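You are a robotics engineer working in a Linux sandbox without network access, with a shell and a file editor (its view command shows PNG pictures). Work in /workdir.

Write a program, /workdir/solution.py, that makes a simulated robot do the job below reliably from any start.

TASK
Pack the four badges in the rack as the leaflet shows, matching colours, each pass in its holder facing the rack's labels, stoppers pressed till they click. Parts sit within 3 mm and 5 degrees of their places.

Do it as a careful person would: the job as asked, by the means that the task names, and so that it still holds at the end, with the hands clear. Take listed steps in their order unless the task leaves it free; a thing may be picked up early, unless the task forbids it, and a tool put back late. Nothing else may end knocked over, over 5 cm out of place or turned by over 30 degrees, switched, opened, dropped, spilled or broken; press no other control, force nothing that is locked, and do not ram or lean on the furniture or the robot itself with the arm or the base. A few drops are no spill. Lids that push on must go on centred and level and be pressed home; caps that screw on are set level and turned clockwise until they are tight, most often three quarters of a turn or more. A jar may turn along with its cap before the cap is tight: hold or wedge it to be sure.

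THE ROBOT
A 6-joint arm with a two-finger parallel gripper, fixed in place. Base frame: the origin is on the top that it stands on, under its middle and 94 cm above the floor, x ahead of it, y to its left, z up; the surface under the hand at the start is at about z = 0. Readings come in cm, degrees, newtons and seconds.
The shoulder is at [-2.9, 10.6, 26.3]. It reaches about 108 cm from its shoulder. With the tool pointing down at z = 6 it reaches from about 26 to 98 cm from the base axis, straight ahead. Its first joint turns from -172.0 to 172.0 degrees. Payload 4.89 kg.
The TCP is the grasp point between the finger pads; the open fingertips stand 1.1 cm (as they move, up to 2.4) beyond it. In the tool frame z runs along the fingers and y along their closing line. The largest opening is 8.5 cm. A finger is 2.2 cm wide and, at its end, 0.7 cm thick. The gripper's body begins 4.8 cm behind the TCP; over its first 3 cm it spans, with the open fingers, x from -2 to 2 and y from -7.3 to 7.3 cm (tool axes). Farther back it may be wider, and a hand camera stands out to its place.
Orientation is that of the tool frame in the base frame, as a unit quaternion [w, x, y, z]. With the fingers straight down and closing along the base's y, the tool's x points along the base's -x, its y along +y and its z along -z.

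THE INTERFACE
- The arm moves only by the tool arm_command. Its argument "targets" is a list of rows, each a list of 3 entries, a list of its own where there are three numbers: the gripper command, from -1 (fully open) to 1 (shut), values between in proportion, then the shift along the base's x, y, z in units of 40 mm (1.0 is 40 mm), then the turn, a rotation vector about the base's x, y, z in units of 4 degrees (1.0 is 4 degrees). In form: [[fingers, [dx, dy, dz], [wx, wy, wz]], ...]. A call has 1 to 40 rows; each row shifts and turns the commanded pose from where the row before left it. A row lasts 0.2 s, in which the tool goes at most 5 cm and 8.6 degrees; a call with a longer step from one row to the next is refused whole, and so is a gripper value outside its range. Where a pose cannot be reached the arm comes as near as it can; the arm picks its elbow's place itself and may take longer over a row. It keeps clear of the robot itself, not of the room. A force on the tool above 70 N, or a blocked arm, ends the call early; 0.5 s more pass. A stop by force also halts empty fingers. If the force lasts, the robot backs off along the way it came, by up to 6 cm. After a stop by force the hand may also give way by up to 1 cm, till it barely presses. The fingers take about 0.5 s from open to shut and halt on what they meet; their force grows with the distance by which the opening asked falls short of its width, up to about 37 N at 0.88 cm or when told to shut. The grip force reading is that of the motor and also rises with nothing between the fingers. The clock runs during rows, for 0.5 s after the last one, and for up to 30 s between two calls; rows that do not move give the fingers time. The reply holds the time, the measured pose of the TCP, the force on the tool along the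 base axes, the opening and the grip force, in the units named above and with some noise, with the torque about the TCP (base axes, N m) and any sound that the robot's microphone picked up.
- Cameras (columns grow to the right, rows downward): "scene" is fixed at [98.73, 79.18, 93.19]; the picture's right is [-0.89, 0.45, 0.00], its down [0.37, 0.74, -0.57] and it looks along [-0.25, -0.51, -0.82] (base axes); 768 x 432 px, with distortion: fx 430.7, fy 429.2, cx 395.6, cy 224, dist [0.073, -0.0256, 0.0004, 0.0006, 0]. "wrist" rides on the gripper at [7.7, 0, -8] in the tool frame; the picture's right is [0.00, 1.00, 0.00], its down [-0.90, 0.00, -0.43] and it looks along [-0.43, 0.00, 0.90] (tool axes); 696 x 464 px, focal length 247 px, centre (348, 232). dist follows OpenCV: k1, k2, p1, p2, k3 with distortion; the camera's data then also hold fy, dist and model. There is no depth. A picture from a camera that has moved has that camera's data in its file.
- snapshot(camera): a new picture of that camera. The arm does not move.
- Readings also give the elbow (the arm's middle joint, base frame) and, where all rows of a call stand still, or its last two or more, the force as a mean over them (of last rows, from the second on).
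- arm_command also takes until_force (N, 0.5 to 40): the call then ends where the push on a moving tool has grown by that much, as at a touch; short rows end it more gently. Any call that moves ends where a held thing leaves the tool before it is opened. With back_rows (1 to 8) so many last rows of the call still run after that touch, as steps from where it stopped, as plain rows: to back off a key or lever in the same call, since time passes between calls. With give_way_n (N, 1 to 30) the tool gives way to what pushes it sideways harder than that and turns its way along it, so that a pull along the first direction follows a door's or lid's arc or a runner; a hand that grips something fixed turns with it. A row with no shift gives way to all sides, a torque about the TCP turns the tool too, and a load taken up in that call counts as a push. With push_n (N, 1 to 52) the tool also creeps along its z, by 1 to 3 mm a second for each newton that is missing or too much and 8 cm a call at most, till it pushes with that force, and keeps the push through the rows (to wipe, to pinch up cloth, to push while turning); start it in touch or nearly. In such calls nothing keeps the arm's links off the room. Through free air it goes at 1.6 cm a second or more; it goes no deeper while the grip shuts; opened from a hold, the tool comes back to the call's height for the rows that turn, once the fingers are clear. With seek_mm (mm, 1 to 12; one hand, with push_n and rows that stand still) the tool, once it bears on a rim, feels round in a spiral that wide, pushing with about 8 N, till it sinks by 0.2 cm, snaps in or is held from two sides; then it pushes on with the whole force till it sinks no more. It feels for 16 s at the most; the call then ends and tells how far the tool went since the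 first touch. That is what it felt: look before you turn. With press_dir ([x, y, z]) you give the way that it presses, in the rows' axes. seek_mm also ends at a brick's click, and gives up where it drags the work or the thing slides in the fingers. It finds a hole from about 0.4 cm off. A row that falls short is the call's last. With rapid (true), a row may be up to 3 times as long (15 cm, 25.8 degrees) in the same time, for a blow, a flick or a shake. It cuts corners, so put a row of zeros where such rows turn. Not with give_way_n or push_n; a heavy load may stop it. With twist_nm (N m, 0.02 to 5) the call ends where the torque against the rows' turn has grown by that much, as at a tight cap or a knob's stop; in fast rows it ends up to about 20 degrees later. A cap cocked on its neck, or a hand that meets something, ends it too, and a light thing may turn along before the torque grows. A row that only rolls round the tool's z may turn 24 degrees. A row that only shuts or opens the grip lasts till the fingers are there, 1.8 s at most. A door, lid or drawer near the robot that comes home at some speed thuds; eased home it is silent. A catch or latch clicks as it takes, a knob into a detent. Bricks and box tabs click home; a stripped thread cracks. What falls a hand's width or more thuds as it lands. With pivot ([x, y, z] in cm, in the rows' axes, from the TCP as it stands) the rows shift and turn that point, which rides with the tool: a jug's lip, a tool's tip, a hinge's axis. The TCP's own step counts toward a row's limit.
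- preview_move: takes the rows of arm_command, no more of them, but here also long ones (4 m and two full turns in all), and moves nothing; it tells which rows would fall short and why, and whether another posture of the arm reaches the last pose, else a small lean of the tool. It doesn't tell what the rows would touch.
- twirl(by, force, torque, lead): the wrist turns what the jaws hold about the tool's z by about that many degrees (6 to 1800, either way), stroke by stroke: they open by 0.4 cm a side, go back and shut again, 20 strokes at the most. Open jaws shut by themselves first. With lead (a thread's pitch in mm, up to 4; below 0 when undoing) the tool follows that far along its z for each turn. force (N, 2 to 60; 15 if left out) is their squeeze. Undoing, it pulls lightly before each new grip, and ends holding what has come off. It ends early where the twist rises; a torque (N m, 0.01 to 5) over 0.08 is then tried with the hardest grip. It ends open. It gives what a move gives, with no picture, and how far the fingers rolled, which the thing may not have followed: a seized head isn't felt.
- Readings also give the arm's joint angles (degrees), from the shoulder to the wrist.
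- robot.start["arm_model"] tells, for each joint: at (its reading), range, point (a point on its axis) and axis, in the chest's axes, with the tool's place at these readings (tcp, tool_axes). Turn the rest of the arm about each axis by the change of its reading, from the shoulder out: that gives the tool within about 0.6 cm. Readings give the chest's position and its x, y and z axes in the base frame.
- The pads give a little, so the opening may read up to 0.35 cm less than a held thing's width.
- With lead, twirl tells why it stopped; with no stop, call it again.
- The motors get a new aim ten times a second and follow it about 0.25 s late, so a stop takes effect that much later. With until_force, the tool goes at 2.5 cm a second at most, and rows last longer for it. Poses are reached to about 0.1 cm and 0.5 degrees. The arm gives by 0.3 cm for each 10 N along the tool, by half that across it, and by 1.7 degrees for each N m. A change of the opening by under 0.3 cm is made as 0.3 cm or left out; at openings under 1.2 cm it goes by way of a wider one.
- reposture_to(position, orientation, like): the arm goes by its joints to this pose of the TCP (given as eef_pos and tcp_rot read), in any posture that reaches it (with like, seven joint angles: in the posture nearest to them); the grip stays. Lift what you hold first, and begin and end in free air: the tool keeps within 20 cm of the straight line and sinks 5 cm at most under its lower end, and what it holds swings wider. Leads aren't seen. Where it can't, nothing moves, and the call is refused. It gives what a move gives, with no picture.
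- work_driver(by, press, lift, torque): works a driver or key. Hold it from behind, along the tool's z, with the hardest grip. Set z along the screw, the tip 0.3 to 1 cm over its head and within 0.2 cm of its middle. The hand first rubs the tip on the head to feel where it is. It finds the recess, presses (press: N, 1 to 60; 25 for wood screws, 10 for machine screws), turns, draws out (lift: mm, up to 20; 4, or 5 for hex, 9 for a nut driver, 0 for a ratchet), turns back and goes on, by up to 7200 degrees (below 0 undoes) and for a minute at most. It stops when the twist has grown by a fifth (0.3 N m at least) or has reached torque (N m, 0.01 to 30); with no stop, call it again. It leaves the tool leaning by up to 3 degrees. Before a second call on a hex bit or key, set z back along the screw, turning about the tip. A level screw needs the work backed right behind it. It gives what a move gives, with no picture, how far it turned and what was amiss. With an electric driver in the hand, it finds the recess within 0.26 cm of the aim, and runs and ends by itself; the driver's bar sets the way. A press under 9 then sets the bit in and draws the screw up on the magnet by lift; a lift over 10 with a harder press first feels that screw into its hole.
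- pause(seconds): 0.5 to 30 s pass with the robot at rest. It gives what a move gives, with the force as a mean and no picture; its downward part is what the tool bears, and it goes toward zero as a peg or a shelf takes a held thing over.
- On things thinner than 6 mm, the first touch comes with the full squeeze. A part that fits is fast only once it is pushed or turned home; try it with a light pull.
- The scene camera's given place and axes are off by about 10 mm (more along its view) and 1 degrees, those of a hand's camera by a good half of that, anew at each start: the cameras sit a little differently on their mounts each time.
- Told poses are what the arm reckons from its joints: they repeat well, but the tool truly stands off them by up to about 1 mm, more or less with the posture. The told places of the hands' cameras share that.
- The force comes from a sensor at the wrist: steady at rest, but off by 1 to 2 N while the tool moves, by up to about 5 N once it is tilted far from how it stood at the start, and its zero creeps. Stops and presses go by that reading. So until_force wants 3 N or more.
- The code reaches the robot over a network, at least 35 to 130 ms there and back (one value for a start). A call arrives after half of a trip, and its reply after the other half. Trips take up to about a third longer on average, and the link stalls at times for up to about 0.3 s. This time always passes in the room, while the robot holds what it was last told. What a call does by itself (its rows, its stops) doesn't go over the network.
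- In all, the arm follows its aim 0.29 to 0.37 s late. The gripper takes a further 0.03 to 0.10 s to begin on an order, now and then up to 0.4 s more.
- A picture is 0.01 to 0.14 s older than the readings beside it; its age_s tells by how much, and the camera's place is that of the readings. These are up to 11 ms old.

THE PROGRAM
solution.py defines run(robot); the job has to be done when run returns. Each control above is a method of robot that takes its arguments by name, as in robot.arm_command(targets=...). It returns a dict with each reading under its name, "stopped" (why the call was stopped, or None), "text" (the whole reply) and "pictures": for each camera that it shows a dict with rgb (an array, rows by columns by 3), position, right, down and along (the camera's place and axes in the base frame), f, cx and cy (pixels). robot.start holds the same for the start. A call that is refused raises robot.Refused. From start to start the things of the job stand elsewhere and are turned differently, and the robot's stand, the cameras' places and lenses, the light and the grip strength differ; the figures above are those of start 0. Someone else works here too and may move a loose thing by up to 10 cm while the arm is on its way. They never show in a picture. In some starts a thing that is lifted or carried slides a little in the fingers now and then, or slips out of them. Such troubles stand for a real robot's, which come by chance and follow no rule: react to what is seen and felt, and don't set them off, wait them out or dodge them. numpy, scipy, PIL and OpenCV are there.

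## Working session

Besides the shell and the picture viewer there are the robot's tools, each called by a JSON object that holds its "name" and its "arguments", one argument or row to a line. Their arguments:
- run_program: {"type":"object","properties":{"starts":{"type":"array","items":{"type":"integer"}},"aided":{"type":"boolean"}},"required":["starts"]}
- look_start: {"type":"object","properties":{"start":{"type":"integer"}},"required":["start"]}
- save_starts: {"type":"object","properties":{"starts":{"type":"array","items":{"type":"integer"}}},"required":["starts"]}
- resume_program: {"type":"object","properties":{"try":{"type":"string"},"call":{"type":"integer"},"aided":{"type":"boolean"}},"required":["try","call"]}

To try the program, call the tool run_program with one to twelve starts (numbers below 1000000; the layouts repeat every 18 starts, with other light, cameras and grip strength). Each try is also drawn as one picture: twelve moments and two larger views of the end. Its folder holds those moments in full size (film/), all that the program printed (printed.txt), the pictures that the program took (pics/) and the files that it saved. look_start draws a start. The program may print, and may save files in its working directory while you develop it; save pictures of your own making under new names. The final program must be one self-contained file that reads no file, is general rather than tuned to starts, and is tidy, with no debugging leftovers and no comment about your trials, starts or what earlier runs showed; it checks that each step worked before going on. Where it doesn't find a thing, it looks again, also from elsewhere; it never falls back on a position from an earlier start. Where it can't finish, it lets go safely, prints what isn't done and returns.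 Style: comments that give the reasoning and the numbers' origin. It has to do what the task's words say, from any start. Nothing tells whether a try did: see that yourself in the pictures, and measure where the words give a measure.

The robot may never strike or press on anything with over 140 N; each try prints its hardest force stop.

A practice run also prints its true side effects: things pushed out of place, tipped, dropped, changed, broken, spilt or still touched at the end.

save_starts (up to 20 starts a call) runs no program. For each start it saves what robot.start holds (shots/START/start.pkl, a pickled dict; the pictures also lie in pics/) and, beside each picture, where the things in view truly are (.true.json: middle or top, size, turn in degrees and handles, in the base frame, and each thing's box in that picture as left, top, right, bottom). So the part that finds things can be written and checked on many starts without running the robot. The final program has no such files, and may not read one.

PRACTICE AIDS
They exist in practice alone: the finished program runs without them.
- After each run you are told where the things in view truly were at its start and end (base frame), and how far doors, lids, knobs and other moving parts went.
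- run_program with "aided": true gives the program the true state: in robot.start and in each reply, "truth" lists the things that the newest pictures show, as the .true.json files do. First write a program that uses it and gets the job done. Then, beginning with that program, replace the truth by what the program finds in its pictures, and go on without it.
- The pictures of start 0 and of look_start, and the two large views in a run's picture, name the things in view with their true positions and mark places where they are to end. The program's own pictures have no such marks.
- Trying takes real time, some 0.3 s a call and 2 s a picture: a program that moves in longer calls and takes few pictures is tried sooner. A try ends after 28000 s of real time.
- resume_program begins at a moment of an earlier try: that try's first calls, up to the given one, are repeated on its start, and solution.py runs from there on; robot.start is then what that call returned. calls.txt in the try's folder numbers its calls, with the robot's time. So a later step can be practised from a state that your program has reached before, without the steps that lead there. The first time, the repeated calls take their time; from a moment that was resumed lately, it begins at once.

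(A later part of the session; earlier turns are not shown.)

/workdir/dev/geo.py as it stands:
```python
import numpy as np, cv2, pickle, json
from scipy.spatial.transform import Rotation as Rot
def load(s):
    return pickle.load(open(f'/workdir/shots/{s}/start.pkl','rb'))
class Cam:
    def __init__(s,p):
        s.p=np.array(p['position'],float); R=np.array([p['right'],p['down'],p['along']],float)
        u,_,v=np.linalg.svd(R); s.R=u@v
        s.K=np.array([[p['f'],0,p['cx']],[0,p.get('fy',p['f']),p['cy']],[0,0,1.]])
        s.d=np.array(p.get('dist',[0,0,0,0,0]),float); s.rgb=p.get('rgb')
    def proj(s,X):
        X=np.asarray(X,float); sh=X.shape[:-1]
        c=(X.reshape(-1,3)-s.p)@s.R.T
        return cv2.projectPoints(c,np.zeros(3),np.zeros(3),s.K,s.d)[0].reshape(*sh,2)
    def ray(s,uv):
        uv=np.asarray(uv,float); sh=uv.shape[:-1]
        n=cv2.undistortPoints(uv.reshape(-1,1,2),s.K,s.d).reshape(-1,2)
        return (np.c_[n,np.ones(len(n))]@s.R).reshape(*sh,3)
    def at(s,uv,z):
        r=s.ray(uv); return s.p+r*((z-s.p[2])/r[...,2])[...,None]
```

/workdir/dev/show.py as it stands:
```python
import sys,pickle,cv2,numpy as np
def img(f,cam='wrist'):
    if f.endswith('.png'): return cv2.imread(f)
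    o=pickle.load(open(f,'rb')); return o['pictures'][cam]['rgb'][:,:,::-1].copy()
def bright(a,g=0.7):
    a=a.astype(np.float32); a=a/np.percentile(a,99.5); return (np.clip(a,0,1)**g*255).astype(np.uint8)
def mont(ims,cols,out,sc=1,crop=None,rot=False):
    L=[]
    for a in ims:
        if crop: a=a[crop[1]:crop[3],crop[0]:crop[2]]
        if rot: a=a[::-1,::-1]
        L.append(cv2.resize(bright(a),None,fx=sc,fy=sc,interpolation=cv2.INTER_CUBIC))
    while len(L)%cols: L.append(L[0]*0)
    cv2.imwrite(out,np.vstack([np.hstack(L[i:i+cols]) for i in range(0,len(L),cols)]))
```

View /workdir/v/a.png

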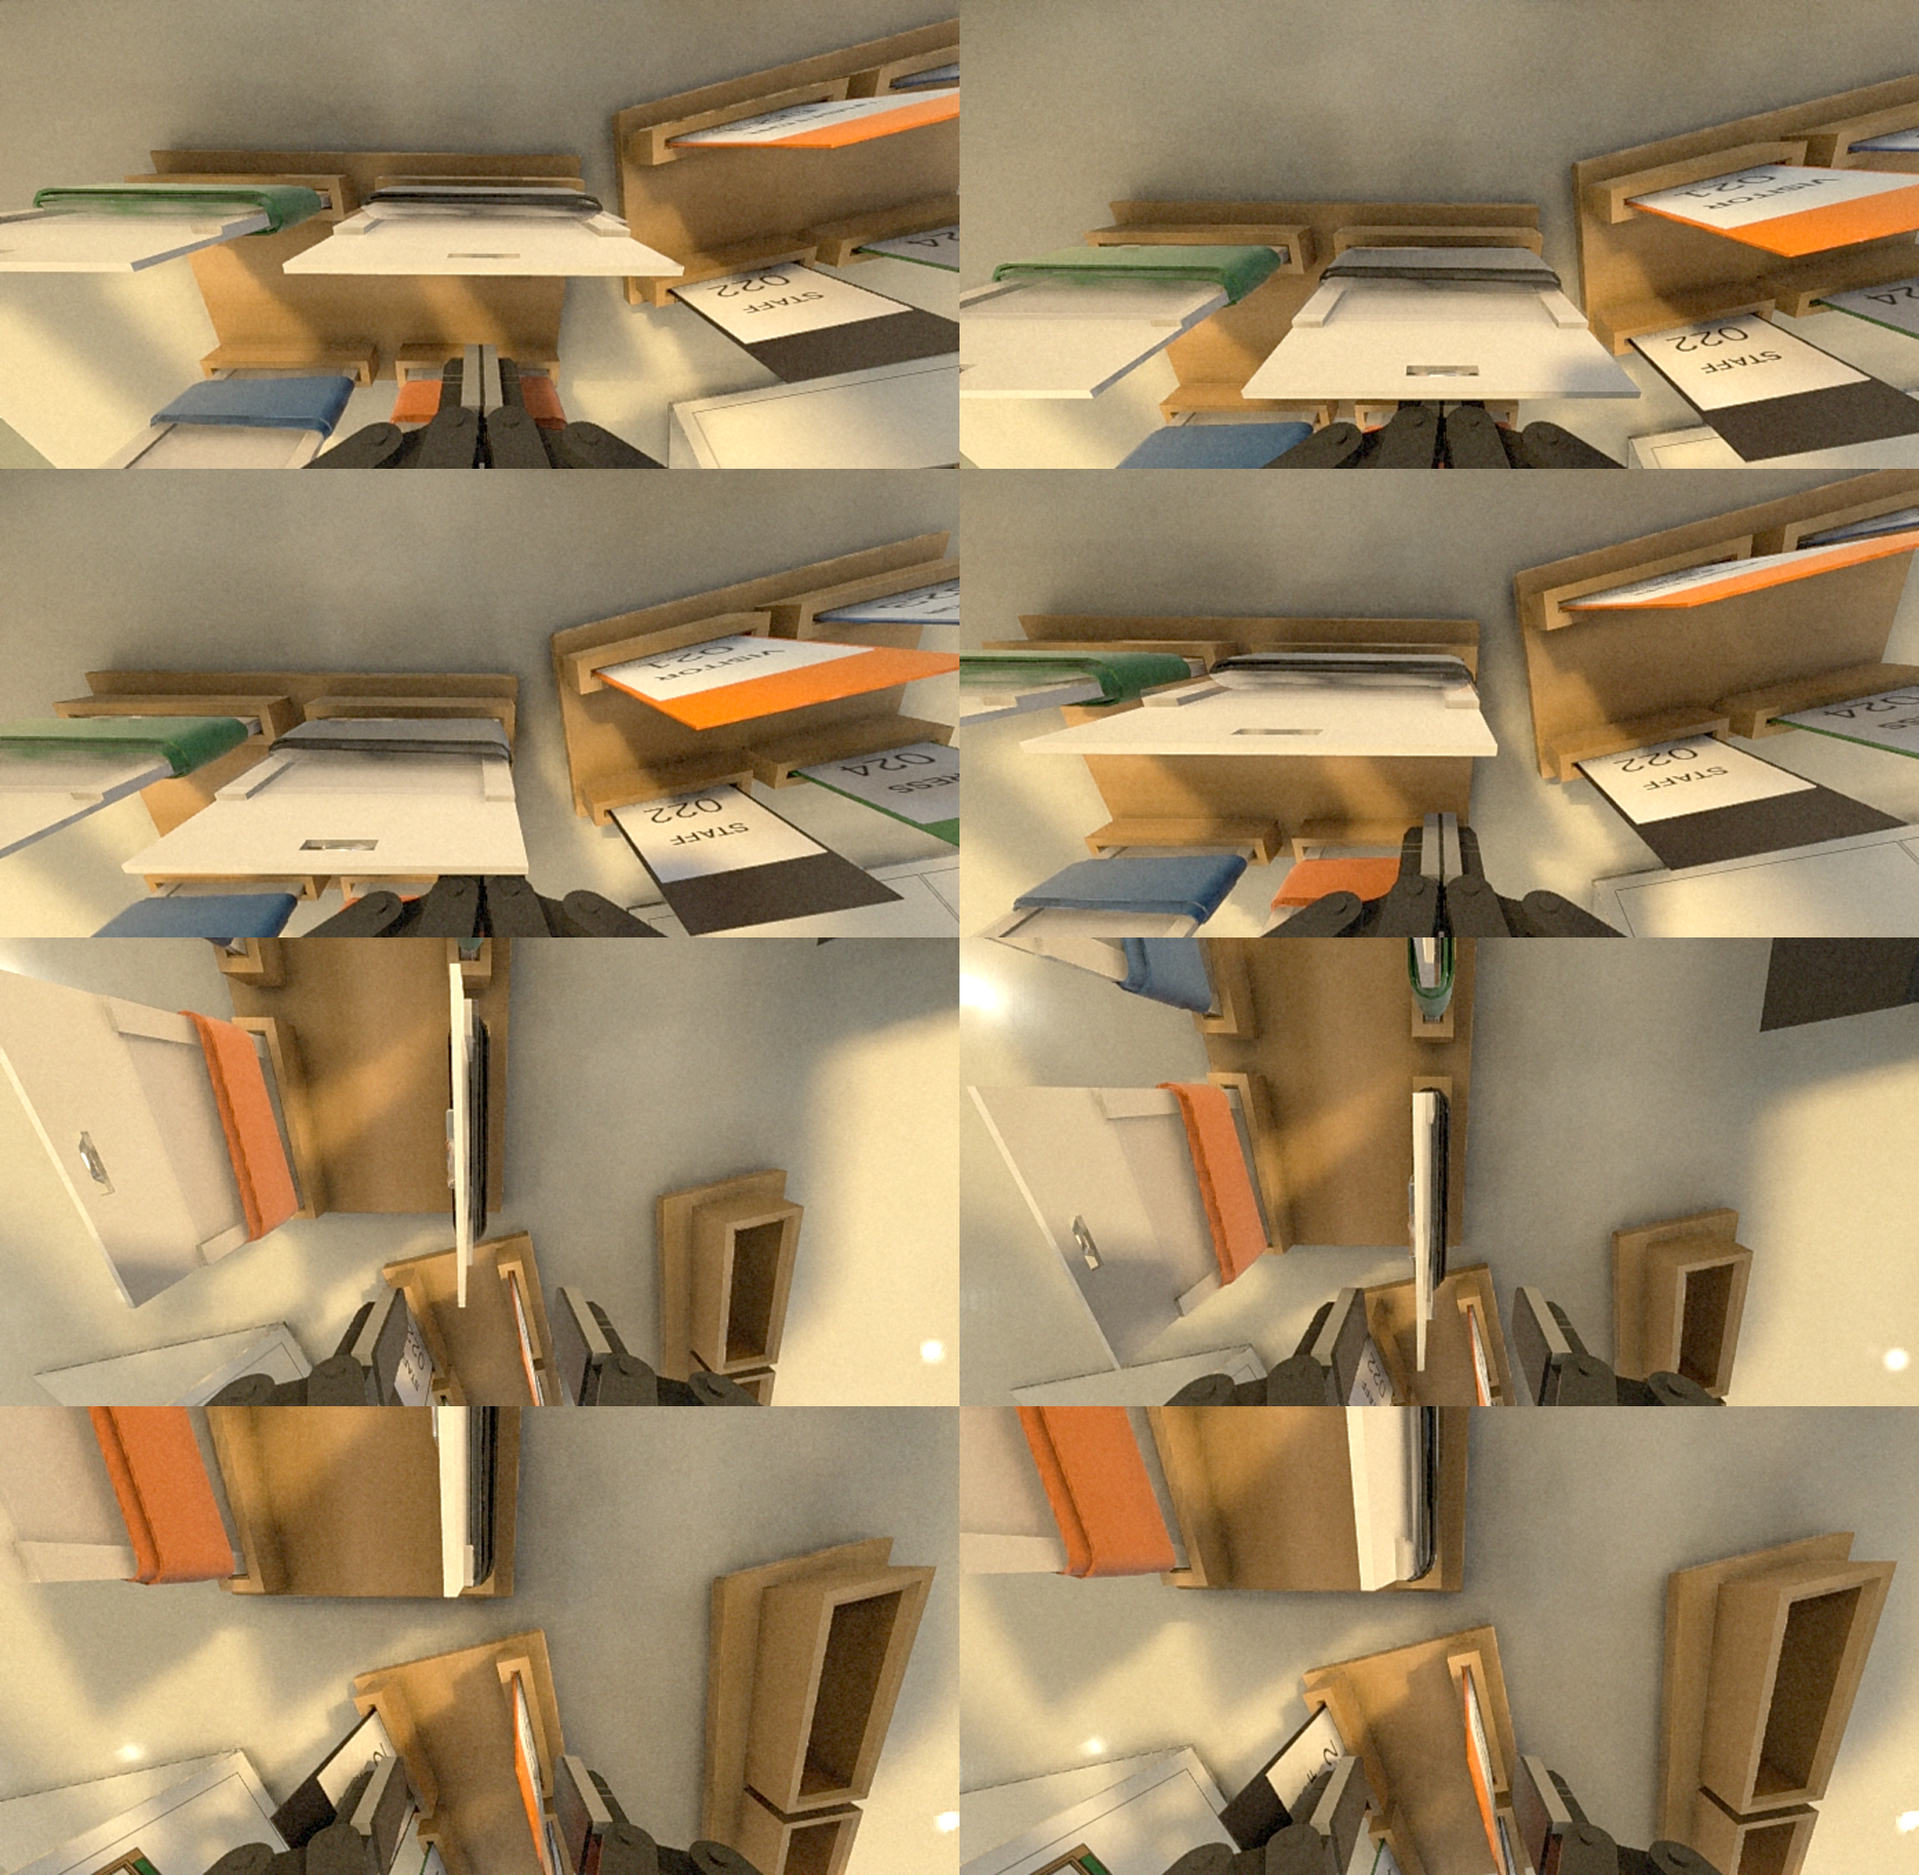

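View /workdir/v/b.png

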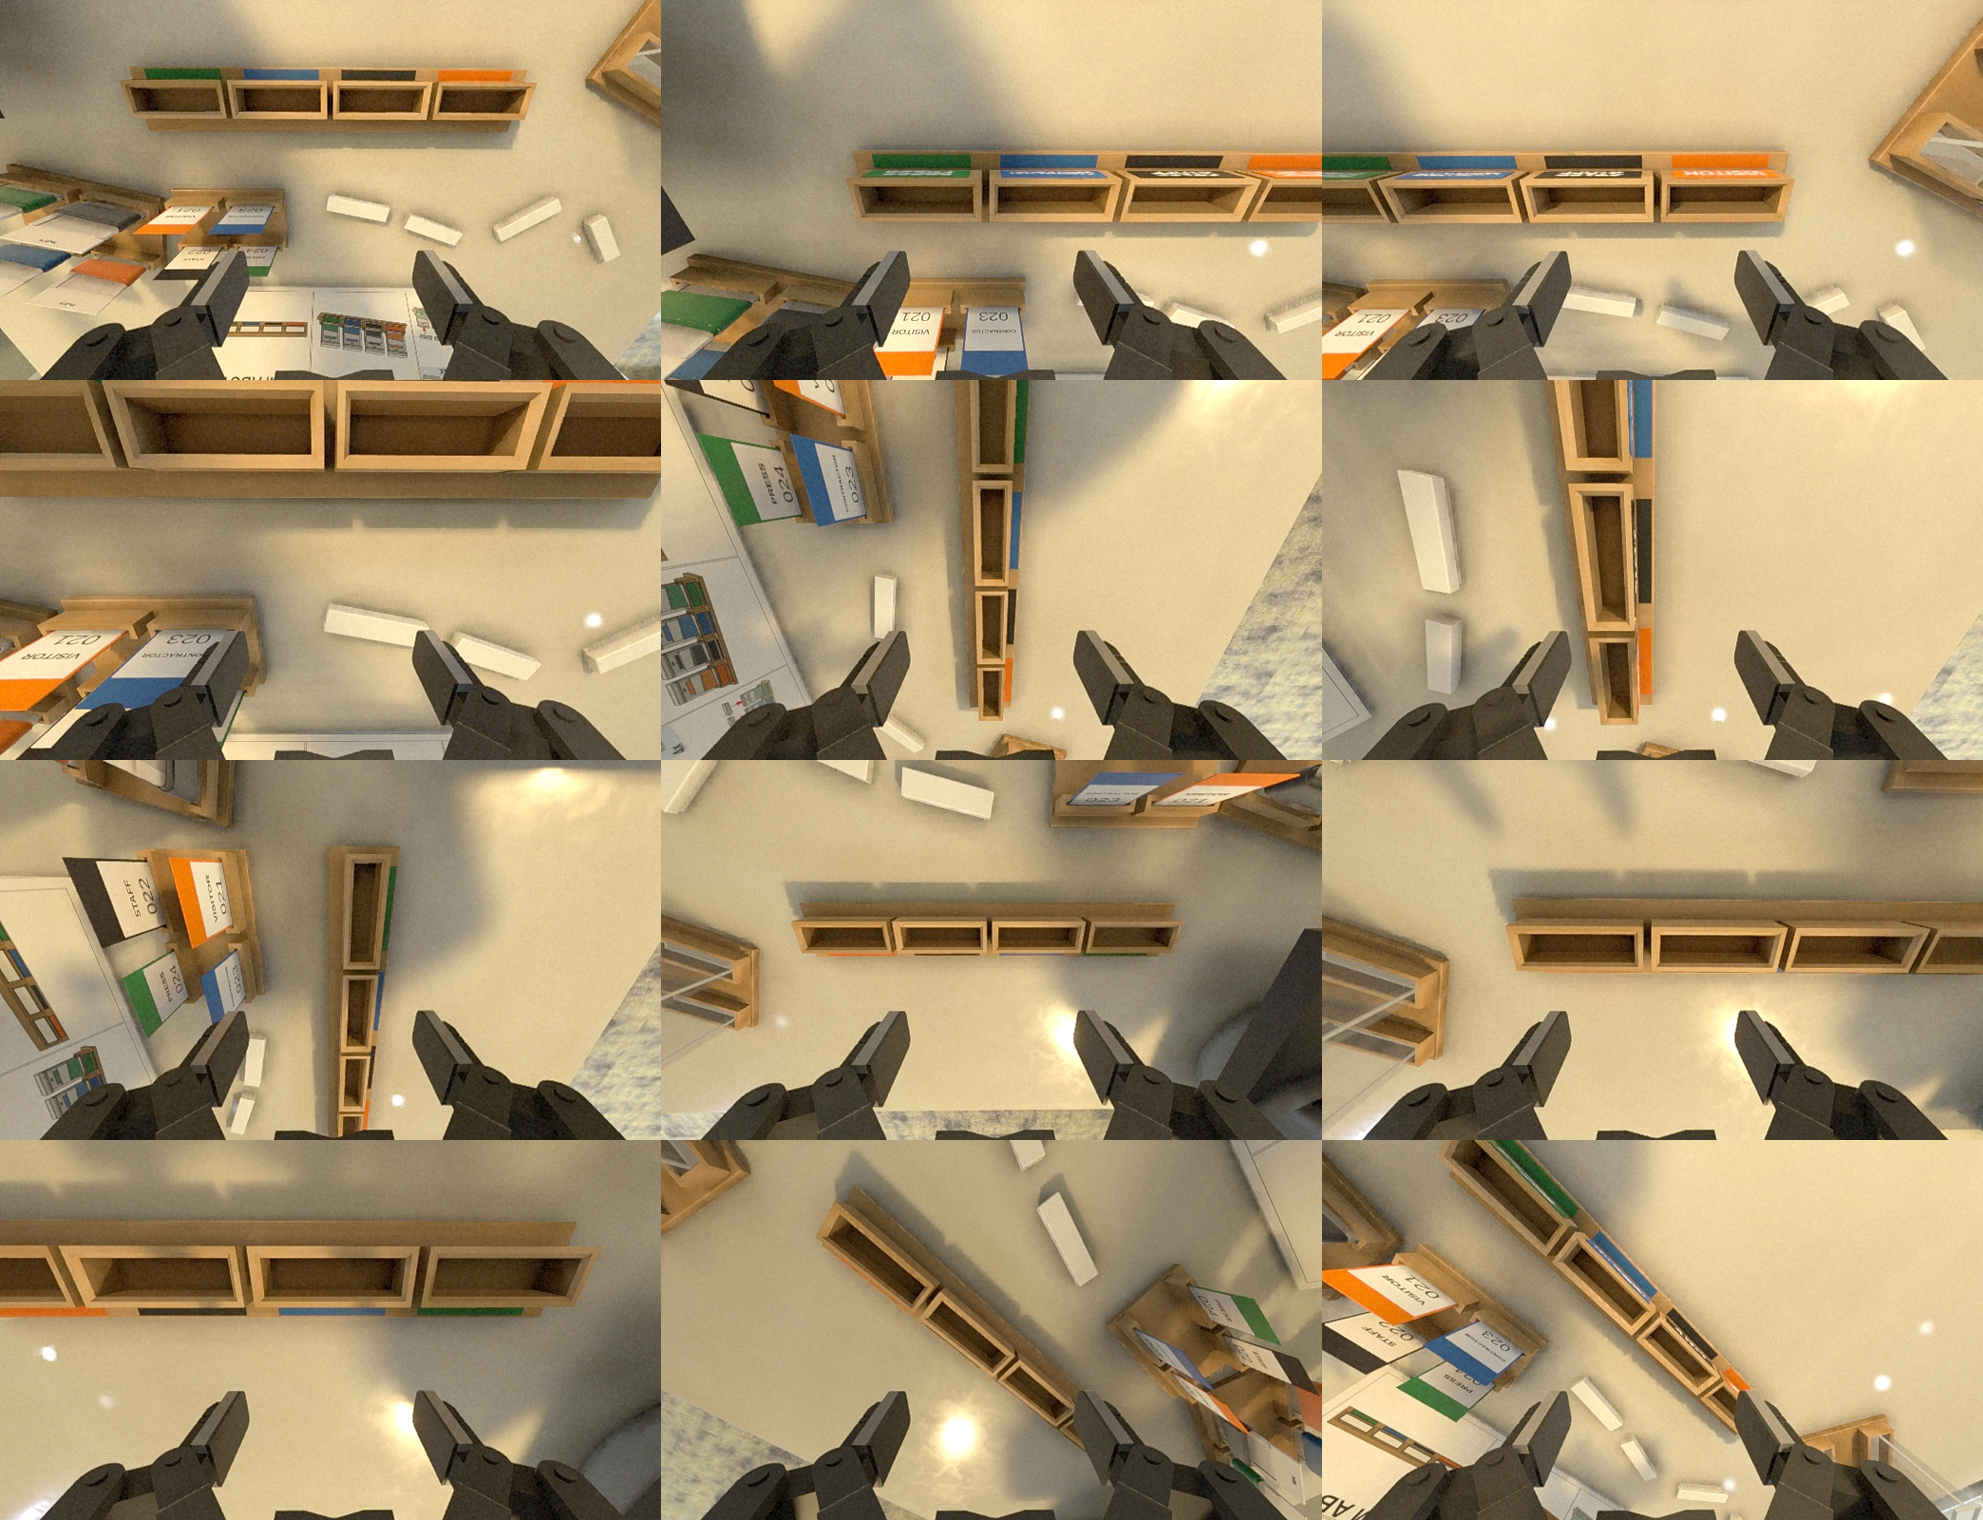

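View /workdir/v/c.png

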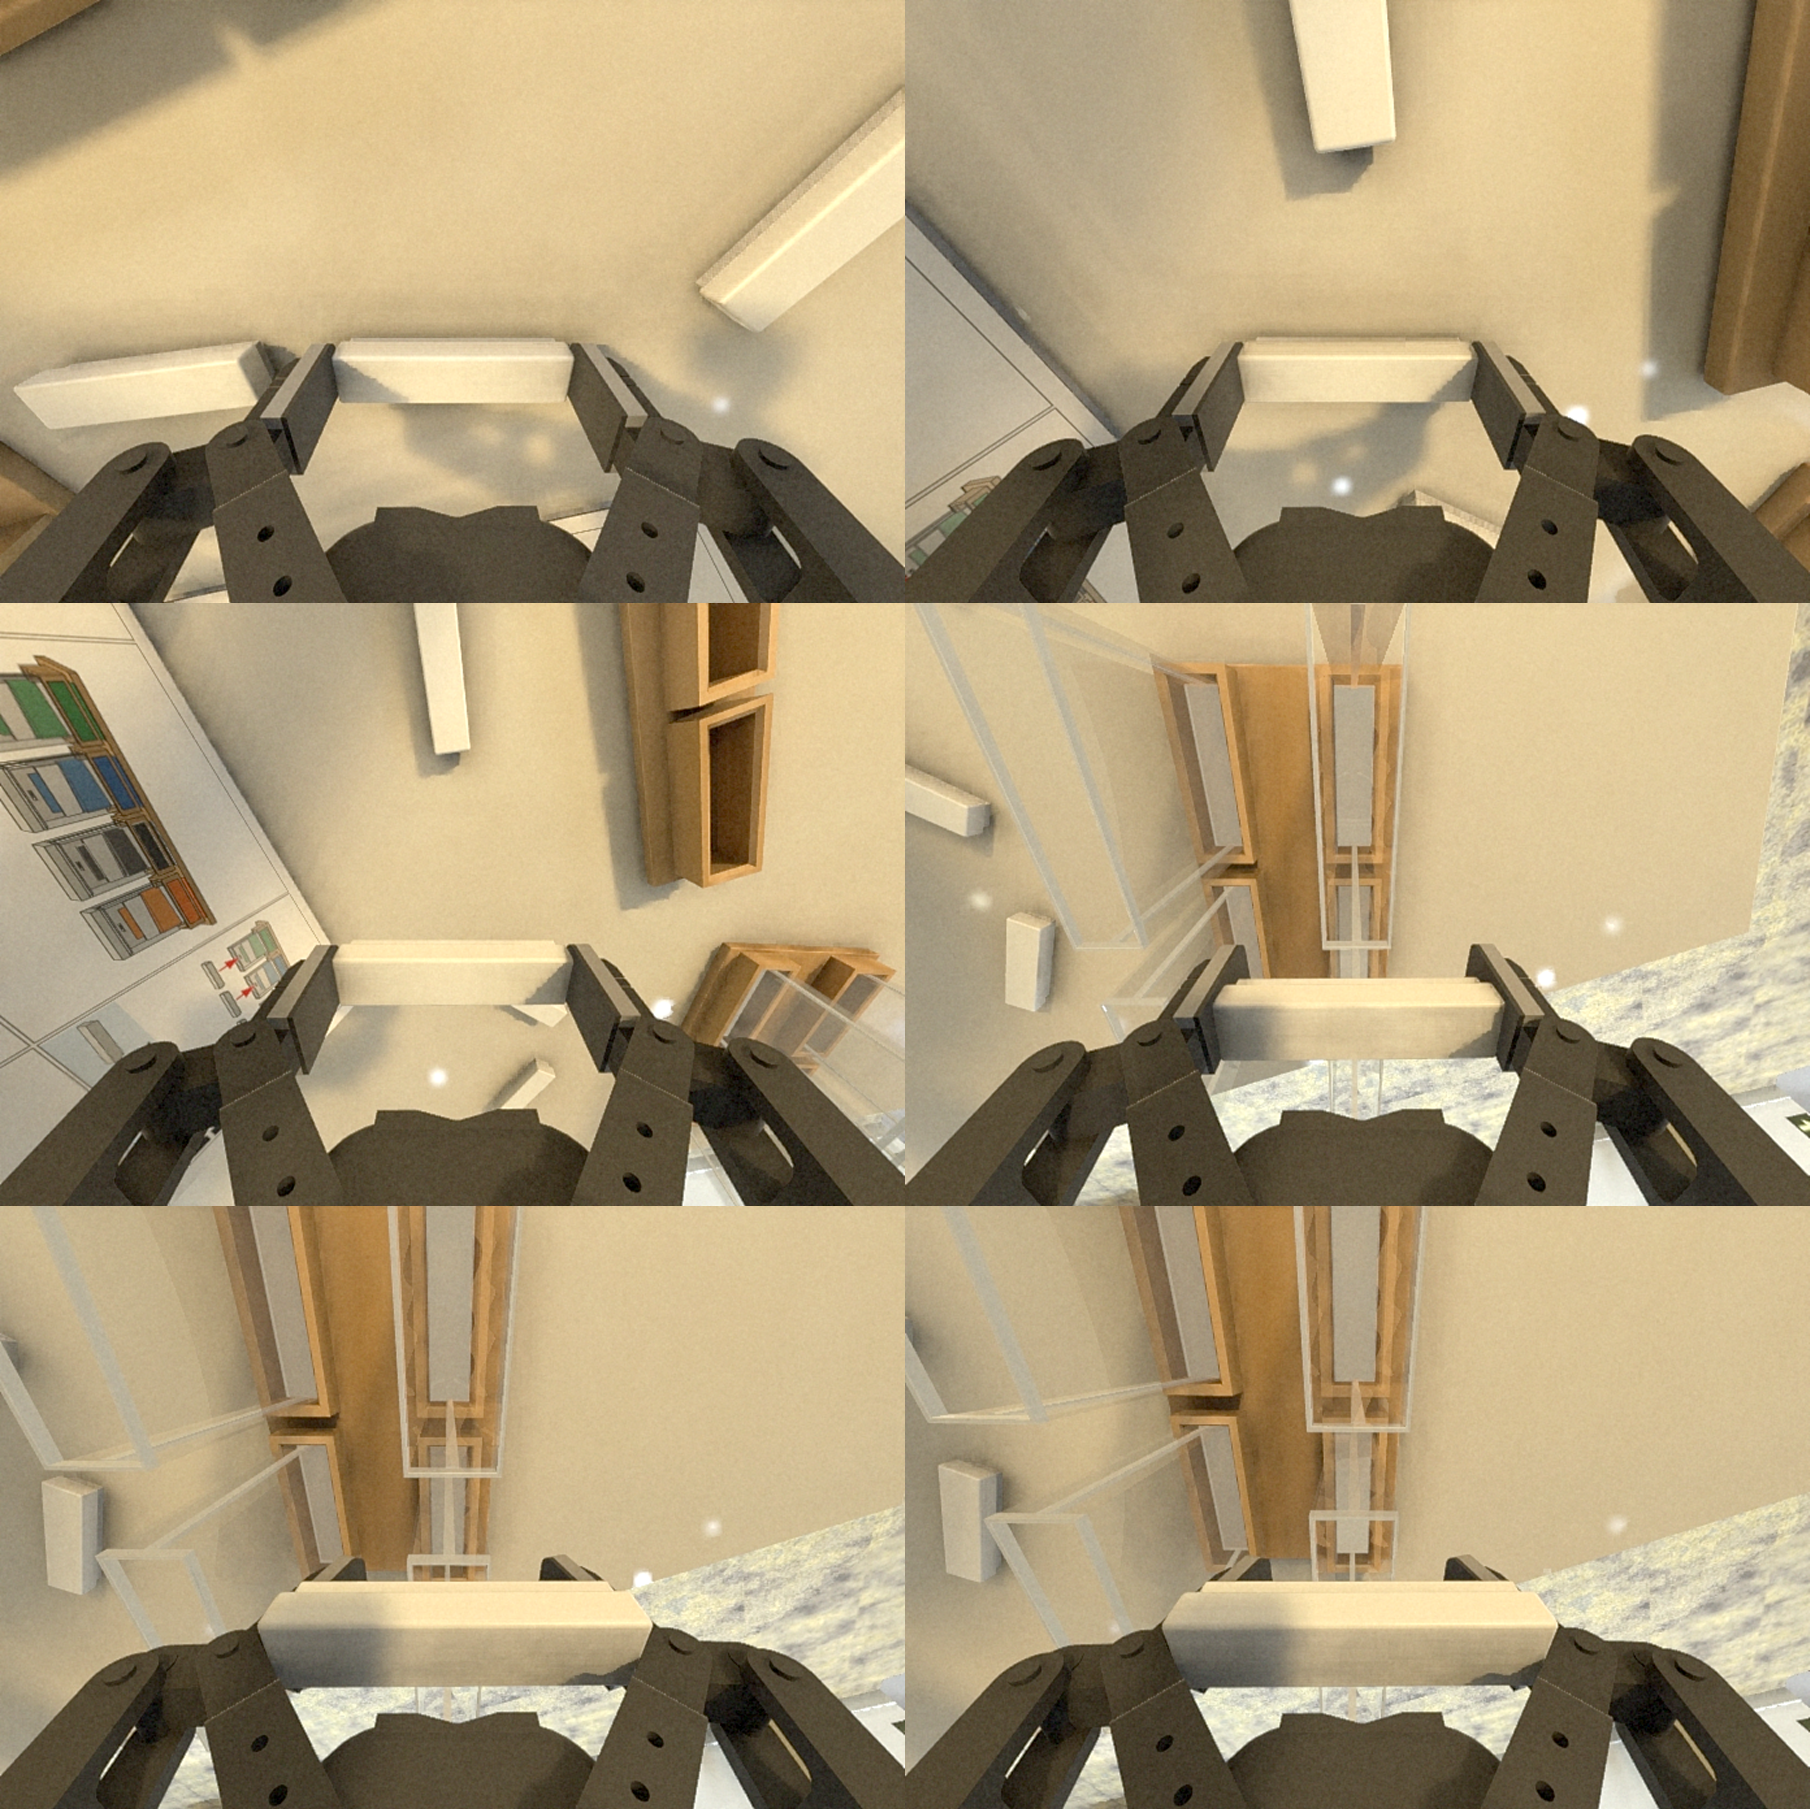

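```bash
cd /workdir/dev; python3 -c "
from show import *
from geo import *
ims=[load(s)['pictures']['wrist']['rgb'][:,:,::-1].copy() for s in range(18)]
mont(ims,3,'../v/a.png',0.9,(0,0,696,464))
d='../runs/005_start4/'
A=[img(d+'h1.pkl')[180:290,220:330],img(d+'h2.pkl')[170:280,300:410],img(d+'h3.pkl')[110:220,300:410],img(d+'h6.pkl')[40:150,290:400],img(d+'h7.pkl')[40:150,260:370],img(d+'h4.pkl')[10:120,70:180]]
mont(A,3,'../v/b.png',5.5)
"
```

```text
(no output)
```

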